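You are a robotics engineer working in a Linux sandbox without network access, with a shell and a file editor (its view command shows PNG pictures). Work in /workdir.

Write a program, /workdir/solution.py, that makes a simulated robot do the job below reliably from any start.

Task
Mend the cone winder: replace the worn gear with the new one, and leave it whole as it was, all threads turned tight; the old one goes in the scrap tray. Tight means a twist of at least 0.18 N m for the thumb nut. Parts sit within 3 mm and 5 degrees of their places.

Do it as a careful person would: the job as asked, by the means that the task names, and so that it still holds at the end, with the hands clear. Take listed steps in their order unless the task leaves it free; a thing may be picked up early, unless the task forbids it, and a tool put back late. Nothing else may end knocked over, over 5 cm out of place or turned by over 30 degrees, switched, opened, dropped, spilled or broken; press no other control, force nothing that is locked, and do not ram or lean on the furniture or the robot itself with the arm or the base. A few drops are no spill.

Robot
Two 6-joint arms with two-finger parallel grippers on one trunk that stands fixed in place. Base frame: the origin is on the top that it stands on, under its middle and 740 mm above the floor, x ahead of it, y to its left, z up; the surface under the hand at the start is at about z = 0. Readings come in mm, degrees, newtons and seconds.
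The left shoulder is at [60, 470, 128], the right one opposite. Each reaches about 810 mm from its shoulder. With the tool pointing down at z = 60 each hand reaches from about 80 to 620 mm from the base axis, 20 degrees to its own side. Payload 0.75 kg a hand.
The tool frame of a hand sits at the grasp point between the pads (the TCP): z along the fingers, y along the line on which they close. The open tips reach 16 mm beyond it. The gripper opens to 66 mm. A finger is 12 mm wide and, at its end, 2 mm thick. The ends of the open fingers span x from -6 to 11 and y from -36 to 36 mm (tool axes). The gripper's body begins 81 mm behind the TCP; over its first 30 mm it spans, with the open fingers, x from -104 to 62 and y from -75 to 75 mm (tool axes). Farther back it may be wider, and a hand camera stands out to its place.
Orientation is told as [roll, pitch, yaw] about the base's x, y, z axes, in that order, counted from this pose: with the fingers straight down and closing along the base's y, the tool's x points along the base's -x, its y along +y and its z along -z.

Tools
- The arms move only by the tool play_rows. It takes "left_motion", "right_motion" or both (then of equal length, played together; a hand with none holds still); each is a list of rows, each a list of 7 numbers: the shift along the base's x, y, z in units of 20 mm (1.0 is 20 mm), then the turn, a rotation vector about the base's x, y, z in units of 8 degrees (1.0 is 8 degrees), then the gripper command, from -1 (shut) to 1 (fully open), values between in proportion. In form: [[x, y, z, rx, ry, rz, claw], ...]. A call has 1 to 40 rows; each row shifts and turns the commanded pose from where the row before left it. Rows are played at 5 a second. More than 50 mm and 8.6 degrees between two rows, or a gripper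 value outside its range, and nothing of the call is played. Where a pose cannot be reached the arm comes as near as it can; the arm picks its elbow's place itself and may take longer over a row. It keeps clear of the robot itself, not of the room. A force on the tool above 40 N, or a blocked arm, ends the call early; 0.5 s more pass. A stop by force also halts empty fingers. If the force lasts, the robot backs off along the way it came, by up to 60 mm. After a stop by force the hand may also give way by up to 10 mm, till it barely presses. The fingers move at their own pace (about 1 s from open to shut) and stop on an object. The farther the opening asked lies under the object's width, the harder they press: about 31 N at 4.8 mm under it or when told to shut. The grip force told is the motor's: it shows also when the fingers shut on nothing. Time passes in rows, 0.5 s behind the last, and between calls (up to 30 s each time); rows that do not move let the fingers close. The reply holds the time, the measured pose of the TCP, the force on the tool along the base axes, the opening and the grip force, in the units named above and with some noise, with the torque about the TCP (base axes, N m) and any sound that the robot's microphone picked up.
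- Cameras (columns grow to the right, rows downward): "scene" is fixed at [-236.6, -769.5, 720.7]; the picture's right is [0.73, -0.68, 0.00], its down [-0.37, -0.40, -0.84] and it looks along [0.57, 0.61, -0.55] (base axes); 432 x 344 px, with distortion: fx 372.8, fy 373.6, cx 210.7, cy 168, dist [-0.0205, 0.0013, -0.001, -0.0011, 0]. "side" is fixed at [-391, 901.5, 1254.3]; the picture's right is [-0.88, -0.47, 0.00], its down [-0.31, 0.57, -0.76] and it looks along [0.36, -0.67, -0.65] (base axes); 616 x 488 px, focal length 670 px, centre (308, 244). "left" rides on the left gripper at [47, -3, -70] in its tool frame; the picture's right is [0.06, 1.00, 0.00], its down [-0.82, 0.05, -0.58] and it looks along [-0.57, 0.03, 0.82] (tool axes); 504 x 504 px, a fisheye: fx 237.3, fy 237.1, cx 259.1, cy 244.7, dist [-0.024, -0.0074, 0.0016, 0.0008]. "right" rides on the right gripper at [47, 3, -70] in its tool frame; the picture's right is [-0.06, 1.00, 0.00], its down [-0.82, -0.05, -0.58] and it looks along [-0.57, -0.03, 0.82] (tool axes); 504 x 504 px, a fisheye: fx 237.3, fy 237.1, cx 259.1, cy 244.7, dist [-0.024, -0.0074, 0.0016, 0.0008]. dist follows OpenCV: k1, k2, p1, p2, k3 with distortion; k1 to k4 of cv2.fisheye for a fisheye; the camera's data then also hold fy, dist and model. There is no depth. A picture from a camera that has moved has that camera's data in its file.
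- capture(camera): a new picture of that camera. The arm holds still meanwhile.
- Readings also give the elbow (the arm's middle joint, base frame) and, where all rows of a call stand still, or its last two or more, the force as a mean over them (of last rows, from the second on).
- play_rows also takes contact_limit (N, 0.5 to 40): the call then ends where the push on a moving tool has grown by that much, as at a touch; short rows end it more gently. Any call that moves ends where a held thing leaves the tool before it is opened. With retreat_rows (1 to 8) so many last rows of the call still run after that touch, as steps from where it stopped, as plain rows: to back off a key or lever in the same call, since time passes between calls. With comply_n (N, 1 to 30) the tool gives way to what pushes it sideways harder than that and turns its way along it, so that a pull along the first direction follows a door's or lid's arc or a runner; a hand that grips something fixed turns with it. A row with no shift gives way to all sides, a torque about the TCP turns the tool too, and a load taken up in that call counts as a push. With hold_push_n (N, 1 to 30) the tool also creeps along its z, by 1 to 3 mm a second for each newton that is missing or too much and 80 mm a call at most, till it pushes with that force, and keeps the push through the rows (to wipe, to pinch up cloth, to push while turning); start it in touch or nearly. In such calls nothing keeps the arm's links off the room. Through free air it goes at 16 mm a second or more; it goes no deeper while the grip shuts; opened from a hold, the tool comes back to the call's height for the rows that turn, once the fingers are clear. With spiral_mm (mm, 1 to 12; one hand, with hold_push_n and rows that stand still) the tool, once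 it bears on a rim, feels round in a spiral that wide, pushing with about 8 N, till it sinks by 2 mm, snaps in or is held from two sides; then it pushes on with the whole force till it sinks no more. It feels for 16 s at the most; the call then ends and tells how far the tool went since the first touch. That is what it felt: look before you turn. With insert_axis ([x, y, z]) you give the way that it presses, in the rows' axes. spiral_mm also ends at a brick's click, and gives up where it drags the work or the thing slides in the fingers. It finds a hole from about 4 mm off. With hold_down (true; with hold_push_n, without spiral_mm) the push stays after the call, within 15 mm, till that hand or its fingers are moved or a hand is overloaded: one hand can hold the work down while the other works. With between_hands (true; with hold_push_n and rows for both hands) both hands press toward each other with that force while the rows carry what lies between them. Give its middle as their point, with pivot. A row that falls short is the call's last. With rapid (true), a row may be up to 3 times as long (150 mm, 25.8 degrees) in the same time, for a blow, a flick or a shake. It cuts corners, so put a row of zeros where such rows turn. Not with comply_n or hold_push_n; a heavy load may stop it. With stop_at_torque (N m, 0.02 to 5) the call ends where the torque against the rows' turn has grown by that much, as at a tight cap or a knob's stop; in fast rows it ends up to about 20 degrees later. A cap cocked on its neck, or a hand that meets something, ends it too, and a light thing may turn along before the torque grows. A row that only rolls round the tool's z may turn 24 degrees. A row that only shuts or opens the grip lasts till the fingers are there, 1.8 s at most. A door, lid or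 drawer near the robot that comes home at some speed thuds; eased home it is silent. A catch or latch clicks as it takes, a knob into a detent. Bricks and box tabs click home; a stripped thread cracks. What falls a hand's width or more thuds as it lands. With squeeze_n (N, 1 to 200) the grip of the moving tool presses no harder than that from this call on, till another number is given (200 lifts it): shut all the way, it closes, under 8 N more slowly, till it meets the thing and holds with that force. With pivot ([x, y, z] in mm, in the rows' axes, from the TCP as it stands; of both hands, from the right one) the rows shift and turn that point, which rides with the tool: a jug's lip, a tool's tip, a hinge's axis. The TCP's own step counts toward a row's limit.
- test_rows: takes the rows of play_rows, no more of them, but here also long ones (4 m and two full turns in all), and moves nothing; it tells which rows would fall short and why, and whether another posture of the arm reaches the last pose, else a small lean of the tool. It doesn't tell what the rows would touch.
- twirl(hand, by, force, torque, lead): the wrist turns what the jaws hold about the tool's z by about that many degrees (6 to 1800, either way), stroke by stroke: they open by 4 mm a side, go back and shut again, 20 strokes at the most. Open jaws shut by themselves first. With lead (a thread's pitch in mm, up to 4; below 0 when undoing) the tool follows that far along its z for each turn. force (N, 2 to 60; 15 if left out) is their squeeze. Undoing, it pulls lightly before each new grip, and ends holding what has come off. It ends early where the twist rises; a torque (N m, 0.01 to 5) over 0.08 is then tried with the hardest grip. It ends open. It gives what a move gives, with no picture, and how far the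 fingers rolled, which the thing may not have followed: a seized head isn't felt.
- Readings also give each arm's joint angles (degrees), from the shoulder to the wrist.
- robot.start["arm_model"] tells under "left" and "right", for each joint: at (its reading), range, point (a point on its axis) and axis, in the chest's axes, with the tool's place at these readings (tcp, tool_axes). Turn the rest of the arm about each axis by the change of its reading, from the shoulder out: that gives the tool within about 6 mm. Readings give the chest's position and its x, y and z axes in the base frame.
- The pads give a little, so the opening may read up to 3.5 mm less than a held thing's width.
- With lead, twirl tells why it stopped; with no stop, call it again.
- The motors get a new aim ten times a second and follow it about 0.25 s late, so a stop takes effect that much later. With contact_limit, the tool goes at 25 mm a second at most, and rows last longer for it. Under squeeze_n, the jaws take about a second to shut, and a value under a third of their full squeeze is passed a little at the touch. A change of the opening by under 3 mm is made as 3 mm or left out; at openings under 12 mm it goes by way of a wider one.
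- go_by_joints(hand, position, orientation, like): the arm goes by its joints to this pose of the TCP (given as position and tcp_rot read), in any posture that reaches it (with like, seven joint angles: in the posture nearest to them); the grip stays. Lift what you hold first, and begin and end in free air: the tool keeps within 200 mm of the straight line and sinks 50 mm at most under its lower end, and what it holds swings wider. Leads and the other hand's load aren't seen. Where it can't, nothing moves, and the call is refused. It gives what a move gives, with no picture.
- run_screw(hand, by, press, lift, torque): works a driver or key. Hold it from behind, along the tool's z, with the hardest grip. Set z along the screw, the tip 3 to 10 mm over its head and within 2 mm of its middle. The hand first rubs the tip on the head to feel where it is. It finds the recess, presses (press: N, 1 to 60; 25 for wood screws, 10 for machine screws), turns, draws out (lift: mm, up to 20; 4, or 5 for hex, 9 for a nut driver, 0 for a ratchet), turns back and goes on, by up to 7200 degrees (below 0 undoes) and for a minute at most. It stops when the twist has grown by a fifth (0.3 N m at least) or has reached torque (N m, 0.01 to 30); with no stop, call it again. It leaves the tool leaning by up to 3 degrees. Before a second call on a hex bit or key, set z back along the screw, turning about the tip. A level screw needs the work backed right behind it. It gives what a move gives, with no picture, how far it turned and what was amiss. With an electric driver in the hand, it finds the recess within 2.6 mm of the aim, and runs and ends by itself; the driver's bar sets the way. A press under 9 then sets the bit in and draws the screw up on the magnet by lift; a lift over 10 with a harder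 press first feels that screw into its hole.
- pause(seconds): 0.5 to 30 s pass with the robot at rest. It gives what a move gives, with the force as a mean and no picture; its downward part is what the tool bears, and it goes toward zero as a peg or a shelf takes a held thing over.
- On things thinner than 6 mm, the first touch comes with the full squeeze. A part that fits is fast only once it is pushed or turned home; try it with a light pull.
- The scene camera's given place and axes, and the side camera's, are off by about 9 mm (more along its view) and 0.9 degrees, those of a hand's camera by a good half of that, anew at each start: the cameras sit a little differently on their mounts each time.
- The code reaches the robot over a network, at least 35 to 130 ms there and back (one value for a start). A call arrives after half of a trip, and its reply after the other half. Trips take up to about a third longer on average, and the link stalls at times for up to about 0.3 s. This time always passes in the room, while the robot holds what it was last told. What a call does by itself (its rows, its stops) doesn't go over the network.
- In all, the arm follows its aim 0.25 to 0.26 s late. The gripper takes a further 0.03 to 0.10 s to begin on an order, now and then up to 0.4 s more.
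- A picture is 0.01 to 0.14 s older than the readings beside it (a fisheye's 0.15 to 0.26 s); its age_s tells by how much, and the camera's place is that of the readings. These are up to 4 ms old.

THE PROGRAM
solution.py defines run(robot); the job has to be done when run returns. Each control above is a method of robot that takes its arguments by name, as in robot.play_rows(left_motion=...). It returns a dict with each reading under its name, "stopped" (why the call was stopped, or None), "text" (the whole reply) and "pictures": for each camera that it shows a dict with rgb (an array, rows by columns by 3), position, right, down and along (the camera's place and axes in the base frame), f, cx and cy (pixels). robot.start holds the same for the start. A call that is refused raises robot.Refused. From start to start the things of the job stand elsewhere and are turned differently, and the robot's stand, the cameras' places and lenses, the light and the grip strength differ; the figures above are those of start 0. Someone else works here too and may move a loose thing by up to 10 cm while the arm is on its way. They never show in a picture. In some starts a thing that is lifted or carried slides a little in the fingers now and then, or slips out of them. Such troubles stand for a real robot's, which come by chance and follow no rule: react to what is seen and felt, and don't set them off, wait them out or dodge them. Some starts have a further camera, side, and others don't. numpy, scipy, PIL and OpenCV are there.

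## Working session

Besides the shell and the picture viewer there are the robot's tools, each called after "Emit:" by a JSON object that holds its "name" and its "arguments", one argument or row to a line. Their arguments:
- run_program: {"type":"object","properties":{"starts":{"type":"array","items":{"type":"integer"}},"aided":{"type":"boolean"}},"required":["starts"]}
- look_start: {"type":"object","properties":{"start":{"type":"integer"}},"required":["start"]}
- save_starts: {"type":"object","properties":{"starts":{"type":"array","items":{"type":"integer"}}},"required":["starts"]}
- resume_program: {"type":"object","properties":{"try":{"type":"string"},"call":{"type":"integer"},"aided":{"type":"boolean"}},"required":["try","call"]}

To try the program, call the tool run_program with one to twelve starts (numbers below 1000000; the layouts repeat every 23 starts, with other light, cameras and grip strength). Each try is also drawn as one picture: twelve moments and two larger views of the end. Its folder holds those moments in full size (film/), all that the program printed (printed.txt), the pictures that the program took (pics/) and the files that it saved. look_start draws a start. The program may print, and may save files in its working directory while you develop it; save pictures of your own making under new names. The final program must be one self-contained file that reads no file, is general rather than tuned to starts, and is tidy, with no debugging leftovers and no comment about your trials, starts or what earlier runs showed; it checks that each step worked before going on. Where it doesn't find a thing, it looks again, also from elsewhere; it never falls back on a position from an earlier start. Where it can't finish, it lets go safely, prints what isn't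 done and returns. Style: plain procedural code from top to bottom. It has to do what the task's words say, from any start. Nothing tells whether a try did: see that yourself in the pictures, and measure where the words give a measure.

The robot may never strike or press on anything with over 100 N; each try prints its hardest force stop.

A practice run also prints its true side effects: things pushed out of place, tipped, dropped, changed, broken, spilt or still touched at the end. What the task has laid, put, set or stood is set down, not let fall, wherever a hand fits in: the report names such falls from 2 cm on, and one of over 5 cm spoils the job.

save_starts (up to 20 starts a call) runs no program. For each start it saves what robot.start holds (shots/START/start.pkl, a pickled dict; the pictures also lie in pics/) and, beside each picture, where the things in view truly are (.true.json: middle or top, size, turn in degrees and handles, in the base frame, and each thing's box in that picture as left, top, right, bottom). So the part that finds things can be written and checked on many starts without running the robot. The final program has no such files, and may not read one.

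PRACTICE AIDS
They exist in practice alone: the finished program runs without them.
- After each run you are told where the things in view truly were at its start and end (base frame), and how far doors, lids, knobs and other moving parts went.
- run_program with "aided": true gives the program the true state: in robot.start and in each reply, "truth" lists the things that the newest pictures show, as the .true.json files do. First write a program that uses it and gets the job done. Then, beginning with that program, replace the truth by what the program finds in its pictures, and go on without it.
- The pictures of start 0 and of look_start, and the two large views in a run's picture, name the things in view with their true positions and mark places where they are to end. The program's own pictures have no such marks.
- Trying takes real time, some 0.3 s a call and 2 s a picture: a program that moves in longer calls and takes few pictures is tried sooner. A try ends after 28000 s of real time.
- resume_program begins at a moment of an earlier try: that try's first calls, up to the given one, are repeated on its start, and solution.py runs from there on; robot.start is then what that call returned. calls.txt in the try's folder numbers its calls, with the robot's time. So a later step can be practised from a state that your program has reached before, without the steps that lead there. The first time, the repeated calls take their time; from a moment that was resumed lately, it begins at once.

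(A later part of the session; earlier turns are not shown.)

Emit:
{"name": "run_program", "arguments": {
  "starts": [110,111,112,113,114,124],
  "aided": true
}}

```text
start 110: the program ran to its end; ended at 889 s after 437 calls; force stops 0; side effects: none; picture: runs/043_start110/film.png
truly, at the start (base frame, mm): drive gear middle [255.0, 82.0, 58.0], turned -90.0 degrees; spindle gear middle [255.0, -40.0, 58.0], turned -90.0 degrees; new gear middle [233.0, -226.0, 23.0], turned 59.0 degrees; bridge plate middle [255.0, 30.0, 62.0], turned -90.0 degrees; thumb nut middle [255.0, 10.0, 75.0], turned -90.0 degrees; winding head middle [255.0, -40.0, 104.0], turned -90.0 degrees; winder crank middle [255.0, 99.0, 96.0], turned -90.0 degrees; worn gear middle [255.0, 10.0, 44.0], turned -84.0 degrees; scrap tray top [270.0, -340.0, 15.0], turned -90.0 degrees; cone winder base middle [255.0, 30.0, 44.0], turned -90.0 degrees; cone winder project board middle [320.0, -70.0, 6.0], turned -90.0 degrees; scrap tray middle [270.0, -340.0, 22.0], turned -90.0 degrees; cone winder leaflet middle [583.0, -390.0, 133.0], turned -92.0 degrees
truly, at the end (base frame, mm): drive gear middle [255.0, 103.0, 69.0], turned -89.0 degrees; spindle gear middle [254.0, -19.0, 76.0], turned -92.0 degrees; new gear middle [234.0, -225.0, 53.0], turned 59.0 degrees; bridge plate middle [401.0, 129.0, 25.0], turned -90.0 degrees; thumb nut middle [341.0, 222.0, 23.0], turned -135.0 degrees; winding head middle [356.0, -153.0, 72.0], turned -90.0 degrees; winder crank middle [250.0, 221.0, 37.0], turned 1.0 degrees; worn gear middle [234.0, -137.0, 12.0], turned -135.0 degrees; scrap tray top [271.0, -339.0, 51.0], turned -90.0 degrees; scrap tray middle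 [271.0, -338.0, 58.0], turned -90.0 degrees; cone winder project board middle [321.0, -70.0, 26.0], turned -90.0 degrees; cone winder base middle [254.0, 50.0, 58.0], turned -90.0 degrees; blue t-shirt middle [422.0, 421.0, 34.0], its own corners (two of the hem, then the upper outer ends) [[422.0, 352.0, 2.0], [422.0, 409.0, 1.0], [516.0, 450.0, 1.0], [340.0, 362.0, 5.0]], the middle of its top edge [427.0, 512.0, 2.0], 21% lying open; cone winder leaflet middle [583.0, -390.0, 133.0], turned -92.0 degrees; yarn cake middle [630.0, 430.0, 30.0], turned -70.0 degrees
[60] Mishap: the left camera did not find the winder
[518] Mishap: the worn gear has slipped out of the fingers
[554] Mishap: the winder has moved
[889] Stopped, as the worn gear was not found. Not done: put the worn gear in the tray; put the new gear in; put the bridge back; put the nut back and turn

start 111: the program ran to its end; ended at 1197 s after 692 calls; force stops 0; side effects: none; picture: runs/043_start111/film.png
truly, at the start (base frame, mm): drive gear middle [255.0, 82.0, 58.0], turned -90.0 degrees; spindle gear middle [255.0, -40.0, 58.0], turned -90.0 degrees; new gear middle [169.0, -183.0, 20.0], turned 26.0 degrees; bridge plate middle [255.0, 30.0, 62.0], turned -90.0 degrees; thumb nut middle [255.0, 10.0, 75.0], turned -90.0 degrees; winding head middle [255.0, -40.0, 104.0], turned -90.0 degrees; winder crank middle [255.0, 99.0, 96.0], turned -90.0 degrees; worn gear middle [255.0, 10.0, 44.0], turned -84.0 degrees; scrap tray top [270.0, -340.0, 15.0], turned -90.0 degrees; scrap tray middle [270.0, -340.0, 22.0], turned -90.0 degrees; cone winder base middle [255.0, 30.0, 44.0], turned -90.0 degrees; cone winder project board middle [320.0, -70.0, 6.0], turned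 -90.0 degrees; cone winder leaflet middle [585.0, -390.0, 133.0], turned -90.0 degrees; blue t-shirt middle [422.0, 421.0, 34.0], its own corners (two of the hem, then the upper outer ends) [[422.0, 352.0, 2.0], [422.0, 409.0, 1.0], [516.0, 450.0, 1.0], [340.0, 362.0, 5.0]], the middle of its top edge [427.0, 512.0, 2.0], 21% lying open
truly, at the end (base frame, mm): drive gear middle [255.0, 83.0, 58.0], turned -89.0 degrees; spindle gear middle [255.0, -39.0, 58.0], turned -91.0 degrees; new gear middle [255.0, 11.0, 44.0], turned -52.0 degrees; bridge plate middle [255.0, 30.0, 62.0], turned -90.0 degrees; thumb nut middle [255.0, 10.0, 75.0], turned -66.0 degrees; winding head middle [255.0, -40.0, 103.0], turned -93.0 degrees; winder crank middle [255.0, 99.0, 96.0], turned -90.0 degrees; worn gear middle [270.0, -339.0, 27.0], turned -86.0 degrees; scrap tray top [270.0, -340.0, 15.0], turned -90.0 degrees; scrap tray middle [270.0, -340.0, 22.0], turned -90.0 degrees; cone winder project board middle [320.0, -70.0, 6.0], turned -90.0 degrees; cone winder base middle [255.0, 30.0, 44.0], turned -90.0 degrees; blue t-shirt middle [422.0, 421.0, 34.0], its own corners (two of the hem, then the upper outer ends) [[422.0, 352.0, 2.0], [422.0, 409.0, 1.0], [516.0, 450.0, 1.0], [340.0, 362.0, 5.0]], the middle of its top edge [427.0, 512.0, 2.0], 21% lying open; cone winder leaflet middle [585.0, -390.0, 133.0], turned -90.0 degrees; ribbon reel middle [640.0, 315.0, 11.0], turned -20.0 degrees; paper tape roll middle [650.0, 220.0, 8.0], turned -90.0 degrees
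[126] Mishap: the head has slipped out of the fingers
[426] Mishap: the nut has slipped out of the fingers
[692] Mishap: the nut has slipped out of the fingers
[750] Mishap: the left arm was stopped on its way (stopped in row 9 (left hand): the held thing left the tool; the commanded pose is now the measured one)
[1197] The cone winder is mended, and the worn gear is in the scrap tray.

start 112: the program ran to its end; ended at 290 s after 155 calls; force stops 8, the hardest at 48 N; side effects: none; picture: runs/043_start112/film.png
truly, at the start (base frame, mm): drive gear middle [255.0, 82.0, 58.0], turned -90.0 degrees; spindle gear middle [255.0, -40.0, 58.0], turned -90.0 degrees; new gear middle [158.0, -232.0, 18.0], turned -126.0 degrees; bridge plate middle [255.0, 30.0, 62.0], turned -90.0 degrees; thumb nut middle [255.0, 10.0, 75.0], turned -90.0 degrees; winding head middle [255.0, -40.0, 104.0], turned -90.0 degrees; winder crank middle [255.0, 99.0, 96.0], turned -90.0 degrees; worn gear middle [255.0, 10.0, 44.0], turned -84.0 degrees; scrap tray top [270.0, -340.0, 15.0], turned -90.0 degrees; cone winder base middle [255.0, 30.0, 44.0], turned -90.0 degrees; cone winder project board middle [320.0, -70.0, 6.0], turned -90.0 degrees; scrap tray middle [270.0, -340.0, 22.0], turned -90.0 degrees; cone winder leaflet middle [581.0, -376.0, 133.0], turned -91.0 degrees; blue t-shirt middle [422.0, 421.0, 34.0], its own corners (two of the hem, then the upper outer ends) [[422.0, 352.0, 2.0], [422.0, 409.0, 1.0], [516.0, 450.0, 1.0], [340.0, 362.0, 5.0]], the middle of its top edge [427.0, 512.0, 2.0], 21% lying open; paper tape roll middle [650.0, 220.0, 8.0], turned -90.0 degrees; ribbon reel middle [640.0, 315.0, 11.0], turned -20.0 degrees
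truly, at the end (base frame, mm): drive gear middle [254.0, 81.0, 58.0], turned -90.0 degrees; spindle gear middle [254.0, -41.0, 58.0], turned -90.0 degrees; new gear middle [157.0, -232.0, 18.0], turned -126.0 degrees; bridge plate middle [254.0, 29.0, 62.0], turned -90.0 degrees; thumb nut middle [254.0, 9.0, 75.0], turned -91.0 degrees; winding head middle [254.0, -41.0, 104.0], turned -90.0 degrees; winder crank middle [254.0, 98.0, 96.0], turned -90.0 degrees; worn gear middle [254.0, 9.0, 44.0], turned -84.0 degrees; scrap tray top [270.0, -341.0, 15.0], turned -90.0 degrees; scrap tray middle [270.0, -341.0, 22.0], turned -90.0 degrees; cone winder project board middle [320.0, -71.0, 6.0], turned -90.0 degrees; cone winder base middle [254.0, 29.0, 44.0], turned -90.0 degrees; blue t-shirt middle [422.0, 421.0, 34.0], its own corners (two of the hem, then the upper outer ends) [[422.0, 352.0, 2.0], [422.0, 409.0, 1.0], [516.0, 450.0, 1.0], [340.0, 362.0, 5.0]], the middle of its top edge [427.0, 512.0, 2.0], 21% lying open; cone winder leaflet middle [581.0, -376.0, 133.0], turned -91.0 degrees; ribbon reel middle [640.0, 315.0, 11.0], turned -20.0 degrees; paper tape roll middle [650.0, 220.0, 8.0], turned -90.0 degrees
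[130] Mishap: the left arm was stopped (stopped in row 7 (left hand): the force on the tool passed its limit at 43 N (the readings are from after the stop);
[156] Mishap: the left arm was stopped on its way (stopped in row 5 (left hand): the force on the tool passed its limit at 44 N (the readings are from after
[173] Mishap: the left arm was stopped on its way (stopped in row 21 (left hand): the force on the tool passed its limit at 46 N (the readings are from afte
[194] Mishap: the left arm was stopped on its way (stopped in row 5 (left hand): the force on the tool passed its limit at 45 N (the readings are from after
[214] Mishap: the left arm was stopped on its way (stopped in row 5 (left hand): the force on the tool passed its limit at 46 N (the readings are from after
[235] Mishap: the left arm was stopped on its way (stopped in row 5 (left hand): the force on the tool passed its limit at 46 N (the readings are from after
[255] Mishap: the left arm was stopped on its way (stopped in row 5 (left hand): the force on the tool passed its limit at 47 N (the readings are from after
[275] Mishap: the left arm was stopped on its way (stopped in row 4 (left hand): the force on the tool passed its limit at 48 N (the readings are from after
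[289] Stopped, as it went wrong too often. Not done: take the head off; take the crank off; take the nut off; take the bridge off; put the worn gear in the

start 113: the program ran to its end; ended at 1054 s after 646 calls; force stops 0; side effects: none; picture: runs/043_start113/film.png
truly, at the start (base frame, mm): drive gear middle [255.0, 82.0, 58.0], turned -90.0 degrees; spindle gear middle [255.0, -40.0, 58.0], turned -90.0 degrees; new gear middle [207.0, -186.0, 23.0], turned -54.0 degrees; bridge plate middle [255.0, 30.0, 62.0], turned -90.0 degrees; thumb nut middle [255.0, 10.0, 75.0], turned -90.0 degrees; winding head middle [255.0, -40.0, 104.0], turned -90.0 degrees; winder crank middle [255.0, 99.0, 96.0], turned -90.0 degrees; worn gear middle [255.0, 10.0, 44.0], turned -84.0 degrees; scrap tray top [270.0, -340.0, 15.0], turned -90.0 degrees; cone winder base middle [255.0, 30.0, 44.0], turned -90.0 degrees; cone winder project board middle [320.0, -70.0, 6.0], turned -90.0 degrees; scrap tray middle [270.0, -340.0, 22.0], turned -90.0 degrees; cone winder leaflet middle [585.0, -390.0, 133.0], turned -90.0 degrees; blue t-shirt middle [422.0, 421.0, 34.0], its own corners (two of the hem, then the upper outer ends) [[422.0, 352.0, 2.0], [422.0, 409.0, 1.0], [516.0, 450.0, 1.0], [340.0, 362.0, 5.0]], the middle of its top edge [427.0, 512.0, 2.0], 21% lying open; paper tape roll middle [650.0, 220.0, 8.0], turned -90.0 degrees; ribbon reel middle [640.0, 315.0, 11.0], turned -20.0 degrees
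truly, at the end (base frame, mm): drive gear middle [255.0, 82.0, 58.0], turned -90.0 degrees; spindle gear middle [255.0, -39.0, 58.0], turned -90.0 degrees; new gear middle [255.0, 11.0, 44.0], turned -58.0 degrees; bridge plate middle [254.0, 31.0, 62.0], turned -90.0 degrees; thumb nut middle [255.0, 10.0, 75.0], turned -52.0 degrees; winding head middle [255.0, -39.0, 103.0], turned -91.0 degrees; winder crank middle [255.0, 99.0, 96.0], turned -91.0 degrees; worn gear middle [272.0, -339.0, 27.0], turned -88.0 degrees; scrap tray top [270.0, -340.0, 15.0], turned -90.0 degrees; scrap tray middle [270.0, -340.0, 22.0], turned -90.0 degrees; cone winder project board middle [320.0, -70.0, 6.0], turned -90.0 degrees; cone winder base middle [255.0, 30.0, 44.0], turned -90.0 degrees; blue t-shirt middle [422.0, 421.0, 34.0], its own corners (two of the hem, then the upper outer ends) [[422.0, 352.0, 2.0], [422.0, 409.0, 1.0], [516.0, 450.0, 1.0], [340.0, 362.0, 5.0]], the middle of its top edge [427.0, 512.0, 2.0], 21% lying open; cone winder leaflet middle [585.0, -390.0, 133.0], turned -90.0 degrees; ribbon reel middle [640.0, 315.0, 11.0], turned -20.0 degrees; paper tape roll middle [650.0, 220.0, 8.0], turned -90.0 degrees
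[474] Mishap: the worn gear has slipped out of the fingers
[532] Mishap: the new gear is not where it was
[568] Mishap: the new gear has slipped out of the fingers
[631] Mishap: the bridge has slipped out of the fingers
[1054] The cone winder is mended, and the worn gear is in the scrap tray.

start 114: the program ran to its end; ended at 1279 s after 722 calls; force stops 0; side effects: none; picture: runs/043_start114/film.png
truly, at the start (base frame, mm): drive gear middle [255.0, 82.0, 58.0], turned -90.0 degrees; spindle gear middle [255.0, -40.0, 58.0], turned -90.0 degrees; new gear middle [150.0, -220.0, 18.0], turned 100.0 degrees; bridge plate middle [255.0, 30.0, 62.0], turned -90.0 degrees; thumb nut middle [255.0, 10.0, 75.0], turned -90.0 degrees; winding head middle [255.0, -40.0, 104.0], turned -90.0 degrees; winder crank middle [255.0, 99.0, 96.0], turned -90.0 degrees; worn gear middle [255.0, 10.0, 44.0], turned -84.0 degrees; scrap tray top [276.0, -259.0, 15.0], turned -93.0 degrees; scrap tray middle [276.0, -259.0, 22.0], turned -93.0 degrees; cone winder base middle [255.0, 30.0, 44.0], turned -90.0 degrees; cone winder project board middle [320.0, -70.0, 6.0], turned -90.0 degrees; cone winder leaflet middle [585.0, -390.0, 133.0], turned -90.0 degrees; paper tape roll middle [650.0, 220.0, 8.0], turned -90.0 degrees; blue t-shirt middle [422.0, 421.0, 34.0], its own corners (two of the hem, then the upper outer ends) [[422.0, 352.0, 2.0], [422.0, 409.0, 1.0], [516.0, 450.0, 1.0], [340.0, 362.0, 5.0]], the middle of its top edge [427.0, 512.0, 2.0], 21% lying open; ribbon reel middle [640.0, 315.0, 11.0], turned -20.0 degrees
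truly, at the end (base frame, mm): drive gear middle [255.0, 82.0, 58.0], turned -90.0 degrees; spindle gear middle [255.0, -40.0, 58.0], turned -90.0 degrees; new gear middle [255.0, 10.0, 44.0], turned 25.0 degrees; bridge plate middle [254.0, 29.0, 62.0], turned -90.0 degrees; thumb nut middle [255.0, 10.0, 75.0], turned -122.0 degrees; winding head middle [255.0, -40.0, 103.0], turned -90.0 degrees; winder crank middle [255.0, 99.0, 96.0], turned -90.0 degrees; worn gear middle [276.0, -259.0, 27.0], turned -94.0 degrees; scrap tray top [276.0, -259.0, 15.0], turned -93.0 degrees; scrap tray middle [276.0, -259.0, 22.0], turned -93.0 degrees; cone winder project board middle [320.0, -70.0, 6.0], turned -90.0 degrees; cone winder base middle [255.0, 30.0, 44.0], turned -90.0 degrees; blue t-shirt middle [422.0, 421.0, 34.0], its own corners (two of the hem, then the upper outer ends) [[422.0, 352.0, 2.0], [422.0, 409.0, 1.0], [516.0, 450.0, 1.0], [340.0, 362.0, 5.0]], the middle of its top edge [427.0, 512.0, 2.0], 21% lying open; cone winder leaflet middle [585.0, -390.0, 133.0], turned -90.0 degrees; ribbon reel middle [640.0, 315.0, 11.0], turned -20.0 degrees; paper tape roll middle [650.0, 220.0, 8.0], turned -90.0 degrees
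[383] Mishap: the nut has slipped out of the fingers
[513] Mishap: the worn gear has slipped out of the fingers
[666] Mishap: the nut is not where it was
[1118] Mishap: the crank has slipped out of the fingers
[1279] The cone winder is mended, and the worn gear is in the scrap tray.

start 124: the program ran to its end; ended at 1276 s after 766 calls; force stops 0; side effects: none; picture: runs/043_start124/film.png
truly, at the start (base frame, mm): drive gear middle [205.0, 132.0, 58.0], turned -90.0 degrees; spindle gear middle [205.0, 10.0, 58.0], turned -90.0 degrees; new gear middle [138.0, -124.0, 23.0], turned 19.0 degrees; bridge plate middle [205.0, 80.0, 62.0], turned -90.0 degrees; thumb nut middle [205.0, 60.0, 75.0], turned -90.0 degrees; winding head middle [205.0, 10.0, 104.0], turned -90.0 degrees; winder crank middle [205.0, 149.0, 96.0], turned -90.0 degrees; worn gear middle [205.0, 60.0, 44.0], turned -84.0 degrees; scrap tray top [220.0, -290.0, 15.0], turned -90.0 degrees; cone winder base middle [205.0, 80.0, 44.0], turned -90.0 degrees; cone winder project board middle [270.0, -20.0, 6.0], turned -90.0 degrees; scrap tray middle [220.0, -290.0, 22.0], turned -90.0 degrees; cone winder leaflet middle [531.0, -393.0, 133.0], turned -89.0 degrees; paper tape roll middle [600.0, 270.0, 8.0], turned -90.0 degrees; blue t-shirt middle [372.0, 471.0, 34.0], its own corners (two of the hem, then the upper outer ends) [[372.0, 402.0, 2.0], [372.0, 459.0, 1.0], [466.0, 500.0, 1.0], [290.0, 412.0, 5.0]], the middle of its top edge [377.0, 562.0, 2.0], 21% lying open; ribbon reel middle [590.0, 365.0, 11.0], turned -20.0 degrees
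truly, at the end (base frame, mm): drive gear middle [206.0, 131.0, 58.0], turned -92.0 degrees; spindle gear middle [206.0, 9.0, 58.0], turned -90.0 degrees; new gear middle [205.0, 59.0, 44.0], turned -26.0 degrees; bridge plate middle [205.0, 79.0, 62.0], turned -90.0 degrees; thumb nut middle [206.0, 59.0, 75.0], turned 166.0 degrees; winding head middle [205.0, 9.0, 103.0], turned -93.0 degrees; winder crank middle [206.0, 148.0, 96.0], turned -90.0 degrees; worn gear middle [220.0, -289.0, 27.0], turned -86.0 degrees; scrap tray top [220.0, -291.0, 15.0], turned -90.0 degrees; scrap tray middle [220.0, -291.0, 22.0], turned -90.0 degrees; cone winder project board middle [270.0, -21.0, 6.0], turned -90.0 degrees; cone winder base middle [206.0, 79.0, 44.0], turned -90.0 degrees; blue t-shirt middle [372.0, 471.0, 34.0], its own corners (two of the hem, then the upper outer ends) [[372.0, 402.0, 2.0], [372.0, 459.0, 1.0], [466.0, 500.0, 1.0], [290.0, 412.0, 5.0]], the middle of its top edge [377.0, 562.0, 2.0], 21% lying open; cone winder leaflet middle [531.0, -393.0, 133.0], turned -89.0 degrees; ribbon reel middle [590.0, 365.0, 11.0], turned -20.0 degrees; paper tape roll middle [600.0, 270.0, 8.0], turned -90.0 degrees
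[124] Mishap: the head has slipped out of the fingers
[495] Mishap: the worn gear has slipped out of the fingers
[570] Mishap: the new gear has slipped out of the fingers
[737] Mishap: the nut has turned in the fingers
[817] Mishap: the nut has turned in the fingers
[875] Mishap: the nut has turned in the fingers
[1276] The cone winder is mended, and the worn gear is in the scrap tray.
```

```bash
cd /workdir; cat dev/lg.sh; W=220 dev/lg.sh 043_start110 "STEP 7" | head -70; echo ------; cut -c1-260 runs/043_start112/log.txt | head -70
```

```text
#!/bin/bash
# lg.sh run [from-pattern] : the log without looks
sed -n "/${2:-.}/,\$p" /workdir/runs/$1/log.txt | grep -v "\] look\|\] travel\|\] search\|STATE" | cut -c1-${W:-170}
[456] STEP 7 take_bridge_off left
[474] trim 1 [0.91 0.1  0.42] [-0.34  0.47 -0.94 -0.14]
[475] shut bridge left [-0.1  25.24 76.4 ] [-0.72  0.17 90.1 ] F [0.6, -2.8, 0.3] M [0.07, 0.04, -0.01] w 29.4 32.7 None []
[481] grip bridge 218 0.97 [ 0.09  0.04 -0.18  0.01  0.19 -0.05] 1
[485] grip bridge 231 0.99 [-0.06  0.    0.05  0.01 -0.07 -0.  ] 1
[487] down bridge left [143.56 125.13  30.61] [-0.53  0.07 90.21] F [-2.6, 2.0, 5.1] M [0.14, 0.23, 0.01] w 29.4 33.0 None []
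[488] STEP 8 scrap_worn_gear right
[502] trim 2 [0.89 0.48 0.03] [-0.54  0.09 -0.95  0.19]
[503] shut worn gear right [ 0.72 -3.23 59.94] [  0.07   0.2  -80.17] F [-1.2, 0.4, 0.2] M [0.05, -0.02, 0.01] w 20.6 33.0 None []
[510] grip worn gear 141 0.69 [-0.41  0.35 -0.2   0.01 -0.09 -4.4 ] 0
[515] DROP worn gear [  3.74 -90.15 110.72]
[518] TRUE worn gear [249.0, -157.0, 27.0] 65.0 143
[518] Mishap: the worn gear has slipped out of the fingers
[554] Mishap: the winder has moved
[618] confirm worn gear 129 0.58 [  -5.61 -174.6    34.04] [ -2.54  33.21 -46.62] [-0.25 -0.79 -1.29  6.97 -1.76 -2.05]
[624] confirm worn gear 115 0.82 [  -5.59 -175.07   36.13] [ -1.45  34.44 -45.77] [ 0.02 -0.47  2.09  1.49 -0.82 -0.73]
[626] confirm worn gear 92 0.79 [  -5.63 -174.59   36.43] [ -0.96  34.52 -45.73] [-0.04  0.49  0.3   0.12 -1.36  0.99]
[630] trim 1 [0.07 0.49 0.22] [-0.49 -0.35 -0.2   0.39]
[632] shut worn gear right [ -10.96 -168.79   44.  ] [ -6.87 -48.12 -65.4 ] F [-0.3, 1.4, 2.4] M [-0.03, -0.01, -0.03] w 60.9 32.9 None []
[633] grip worn gear 68 0.58 [0.11 0.04 0.13 1.64 0.21 0.28] 104
[654] grip worn gear 97 0.77 [ 0.04  0.12  0.21 -1.66  0.37 -0.94] 104
[659] down worn gear right [ -22.16 -150.91   44.67] [  69.46    7.03 -156.19] F [-2.6, -1.8, 9.4] M [-0.02, 0.02, -0.07] w 60.9 33.0 None []
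[763] grip bridge 224 1.0 [ 0.31 -0.   -1.74 -0.02  3.11 -0.  ] 3
[765] down bridge left [146.01 124.79  39.07] [-1.31  0.13 90.22] F [1.0, 0.4, 16.3] M [0.19, 0.26, -0.03] w 29.4 33.2 None []
[889] Stopped, as the worn gear was not found. Not done: put the worn gear in the tray; put the new gear in; put the bridge back; put the nut back and turn it tight; put the head back; put the crank back; check the tray 
------
[0] PLAN {11: 191.93402978265036, 9: 158.06476083473396, 8: 111.53322199192154}
[7] mount right 187 1.0 [-0.11  1.99 -3.11 -0.22 -0.1   0.3 ]
[7] look right bo215/227 ba234/241 br122/131 nu90/98 he69/71 cr106/110 [ 0.52 -0.5   3.53  0.24  0.42  0.84] [ 13. -79. 198.] [ 0.03  0.   -0.01] [0. 0. 0.]
[11] look right bo190/203 ba185/185 br97/101 nu73/91 he49/57 cr22/22 [-0.37  0.14  0.03 -0.44 -0.15  0.04] [ 20. -70. 190.] [-0.12 -0.01  0.  ] [ 0.01  0.   -0.  ]
[14] look right bo240/253 ba238/242 br102/118 nu74/86 he60/60 cr75/75 [ 1.25 -1.1  -0.09 -0.41  1.44  0.21] [ -0. -90. 192.] [-0.07 -0.    0.01] [-0.03  0.01  0.  ]
[23] look right bo183/183 ba182/203 br111/119 nu63/86 he84/85 cr107/113 [-0.37  0.08 -0.28  0.28  0.25  0.02] [  1. -70. 184.] [-0.09 -0.04  0.05] [-0.05  0.    0.  ]
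[29] look right bo100/113 ba155/191 br93/130 nu77/93 he78/82 cr73/73 [-0.16 -0.19  0.08 -0.06  0.19 -0.08] [  3. -80. 184.] [-0.15  0.01  0.05] [-0.05 -0.01  0.01]
[29] travel right [  3. -80. 184.] [  20. -230.  195.] -40 at 195
[42] mount left 138 0.71 [ 1.86  0.69  5.96 -0.03 -0.13  0.04]
[42] look left bo218/236 ba237/237 br121/124 nu81/104 he62/88 cr103/103 [-9.35 -5.3  12.51 -0.08 -1.96 -1.52] [ 14.  34. 219.] [ 0.12  0.06 -0.03] [-0.06  0.01  0.01]
[49] look left bo201/254 ba233/234 br114/116 nu54/90 he101/103 cr76/84 [ 8.18  8.25  0.73 -0.5   0.39  0.28] [  0.  60. 188.] [-0.12 -0.01  0.  ] [-0.03  0.02  0.01]
[56] look left bo181/188 ba221/222 br107/110 nu88/95 he70/71 cr98/107 [-1.98 -3.31  0.87  0.31  0.03  0.02] [ 19.  60. 189.] [-0.07  0.13 -0.  ] [-0.04  0.03  0.01]
[60] look left bo191/207 ba239/239 br108/109 nu76/92 he81/87 cr100/100 [ 4.57  3.45  3.15  0.38 -1.35  0.8 ] [  0.  40. 175.] [ 0.03  0.06 -0.01] [-0.06  0.04  0.01]
[60] STATE 1 60.2
[60] STEP 2 find new gear
[60] travel left [  2.  41. 177.] [ 20. 230. 195.] 45 at 195
[66] travel right [  23. -229.  195.] [ -14. -244.  130.] -80 at 195
[69] look right bo123/134 ba0/0 br0/0 nu0/0 he0/0 cr0/0 [ 0.7  -0.33 -0.   -0.07 -0.03  0.02] [ -13. -244.  130.] [-0.04  0.06  0.  ] [-0.04  0.06  0.  ]
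[69] search new gear 0.9 [ -97.55 -242.67   18.27] [0.16 0.   0.99] 199 0.9 [ -97.71 -242.22   18.03] [0.21 0.   0.98]
[69] search new gear 0.9 [ -97.55 -242.67   18.49] [0.21 0.   0.98] 199 0.9 [ -97.68 -242.19   18.18] [0.21 0.   0.98]
[69] search new gear 0.89 [ -89.96 -241.06   14.44] [-0.    0.26 -0.97] 95 0.44 [ -90.15 -240.08   11.94] [ 0.02  0.28 -0.96]
[69] search new gear 0.89 [ -89.96 -241.06   16.06] [-0.    0.54 -0.84] 69 0.37 [ -94.46 -243.03   15.91] [-0.06  0.56 -0.83]
[69] search new gear 0.87 [ -91.77 -239.24   14.  ] [ 0.    0.2  -0.98] 90 0.42 [ -92.57 -239.14   12.07] [ 0.01  0.28 -0.96]
[69] search new gear 0.86 [ -91.77 -239.24   14.  ] [-0.    0.2  -0.98] 68 0.32 [ -93.59 -239.04   13.14] [-0.03  0.24 -0.97]
[69] search new gear 0.85 [ -89.95 -241.06   14.  ] [-0.    0.2  -0.98] 65 0.28 [ -93.39 -242.38   12.73] [-0.04  0.22 -0.97]
[69] search new gear 0.85 [ -89.95 -241.06   16.12] [ 0.12  0.58 -0.81] 43 0.22 [ -89.62 -242.45   16.13] [ 0.05  0.54 -0.84]
[69] search new gear 0.84 [ -91.77 -239.25   14.44] [-0.    0.26 -0.97] 51 0.23 [ -92.   -238.29   13.77] [-0.01  0.28 -0.96]
[69] search new gear 0.82 [ -93.76 -242.77   14.  ] [ 0.    0.2  -0.98] 71 0.29 [ -96.16 -242.83   13.96] [ 0.02  0.18 -0.98]
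[69] search new gear 0.82 [ -91.8  -241.     12.05] [ 0.  0. -1.] 71 0.29 [ -96.37 -241.95   11.2 ] [ 0.    0.01 -1.  ]
[69] travel right [ -12. -245.  130.] [ -92. -277.  130.] -80 at 130
[72] look right bo81/85 ba0/0 br0/0 nu0/0 he0/0 cr0/0 [ 0.2  -0.29 -0.16 -0.09  0.08 -0.07] [ -91. -277.  129.] [-0.03  0.05  0.  ] [-0.03  0.05  0.  ]
[72] confirm new gear 295 1.0 [ -94.86 -242.17    6.63] [-11.69   0.32  56.09] [ 0.26  0.09  0.18  0.02  0.53 -0.01]
[72] STATE 2 72.3
[72] STEP 3 find tray
[74] travel right [ -90. -277.  130.] [ -14. -244.  130.] -80 at 130
[75] look right bo122/123 ba0/0 br0/0 nu0/0 he0/0 cr0/0 [ 0.04 -0.13 -0.34 -0.03  0.02 -0.  ] [ -14. -244.  129.] [-0.03  0.04  0.  ] [-0.03  0.04  0.  ]
[75] search tray 0.96 [  14.06 -350.5    21.9 ] [0. 0. 1.] 145 0.74 [  14.45 -349.41   21.95] [-0.  0.  1.]
[75] search tray 0.92 [  14.06 -350.5    21.9 ] [0. 0. 1.] 127 0.67 [  14.77 -349.64   21.9 ] [0. 0. 1.]
[75] search tray 0.91 [  16.07 -350.31   21.9 ] [0. 0. 1.] 132 0.67 [  14.29 -349.31   21.96] [0. 0. 1.]
[75] search tray 0.85 [  14.44 -353.16   21.9 ] [0. 0. 1.] 129 0.68 [  14.82 -349.65   21.88] [0. 0. 1.]
[75] search tray 0.84 [  18.08 -350.12   21.9 ] [0. 0. 1.] 68 0.35 [  19.19 -351.43   21.9 ] [0. 0. 1.]
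[75] search tray 0.81 [  16.47 -352.97   21.9 ] [0. 0. 1.] 22 0.08 [  16.32 -352.96   21.91] [-0. -0.  1.]
[75] search tray 0.8 [  18.49 -352.78   21.9 ] [0. 0. 1.] 25 0.13 [  26.63 -353.64   21.9 ] [-0.  0.  1.]
[75] search tray 0.79 [  16.47 -352.97   21.9 ] [0. 0. 1.] 21 0.08 [  14.43 -354.96   21.9 ] [-0.  0.  1.]
[75] travel right [ -14. -244.  129.] [  21. -384.  130.] -80 at 130
[79] look right bo90/90 ba0/0 br0/0 nu0/0 he0/0 cr0/0 [-0.17 -0.17 -0.01  0.07 -0.    0.  ] [  22. -384.  129.] [-0.03  0.04  0.  ] [-0.03  0.04  0.  ]
[79] confirm tray 156 0.99 [  14.97 -350.1    12.39] [-0.3   0.07 57.3 ] [ 0.53 -0.69  1.45 -0.1  -0.31  1.05]
[79] STATE 3 78.7
[79] STEP 4 pull_off head -85 30
[81] travel left [ 20. 231. 194.] [  1.  13. 116.] 85 at 194
[86] look left bo93/95 ba112/131 br71/71 nu70/83 he95/95 cr74/105 [ 2.01  2.26  0.54  0.41 -0.11  0.13] [  1.  13. 118.] [-0.23 -0.46 -0.01] [-0.03  0.04  0.  ]
[128] trim failed [0.   8.22 0.   0.1  1.01 0.01] [ -1.24   2.88 -16.35   0.1 ]
[130] Mishap: the left arm was stopped (stopped in row 7 (left hand): the force on the tool passed its limit at 43 N (the readings are from after the stop); the commanded pose is now the measured one)
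[134] travel right [  26. -381.  156.] [  20. -230.  195.] -40 at 195
[141] travel left [ -9.  11. 134.] [ 20. 230. 195.] 45 at 195
[148] travel left [ 14. 231. 181.] [  1.  13. 116.] 85 at 181
[153] look left bo87/88 ba107/130 br81/82 nu53/77 he86/87 cr76/114 [ 1.51  0.38  0.75  0.25 -0.06 -0.18] [ -8.  15. 117.] [-0.46 -0.14  0.05] [-0.06 -0.01  0.03]
[153] look left bo86/88 ba107/130 br81/82 nu58/77 he87/87 cr81/114 [ 0.92  0.17  0.59  0.22 -0.13 -0.01] [ -8.  15. 117.] [-0.97 -0.43  0.21] [-0.06 -0.01  0.03]
[153] look left bo86/88 ba108/130 br81/82 nu58/77 he87/87 cr81/114 [ 0.91  0.1   0.58  0.22 -0.13 -0.01] [ -8.  15. 117.] [-0.98 -0.52  0.22] [-0.06 -0.01  0.03]
[153] look left bo86/88 ba107/130 br81/82 nu57/77 he87/87 cr81/114 [ 0.92  0.24  0.6   0.22 -0.13 -0.01] [ -8.  15. 117.] [-0.97 -0.35  0.22] [-0.06 -0.01  0.03]
[156] Mishap: the left arm was stopped on its way (stopped in row 5 (left hand): the force on the tool passed its limit at 44 N (the readings are from after the stop); the commanded pose is now the measured one)
[162] travel left [-17.  17. 135.] [ 20. 230. 195.] 45 at 195
[168] travel left [ 15. 231. 182.] [  1.  13. 116.] 85 at 182
[173] Mishap: the left arm was stopped on its way (stopped in row 21 (left hand): the force on the tool passed its limit at 46 N (the readings are from after the stop); the commanded pose is now the measured one)
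[180] travel left [-19.  21. 136.] [ 20. 230. 195.] 45 at 195
[186] travel left [ 15. 231. 184.] [  1.  13. 116.] 85 at 184
[191] look left bo87/89 ba109/130 br79/81 nu56/79 he86/87 cr81/115 [ 0.92  0.52  0.43  0.21 -0.03 -0.19] [ -8.  15. 117.] [-0.45 -0.2   0.05] [-0.12 -0.03  0.05]
[191] look left bo87/89 ba108/130 br79/81 nu56/78 he86/87 cr81/115 [ 0.56  0.14  0.39  0.19 -0.07 -0.06] [ -8.  15. 117.] [-0.76 -0.61  0.18] [-0.12 -0.03  0.05]
[191] look left bo87/89 ba108/130 br79/81 nu56/78 he86/87 cr81/115 [ 0.56  0.08  0.39  0.19 -0.07 -0.06] [ -8.  15. 117.] [-0.76 -0.68  0.18] [-0.12 -0.03  0.05]
[191] look left bo87/89 ba108/130 br79/81 nu56/78 he86/87 cr81/115 [ 0.57  0.21  0.39  0.19 -0.07 -0.06] [ -8.  15. 117.] [-0.75 -0.53  0.18] [-0.12 -0.03  0.05]
```

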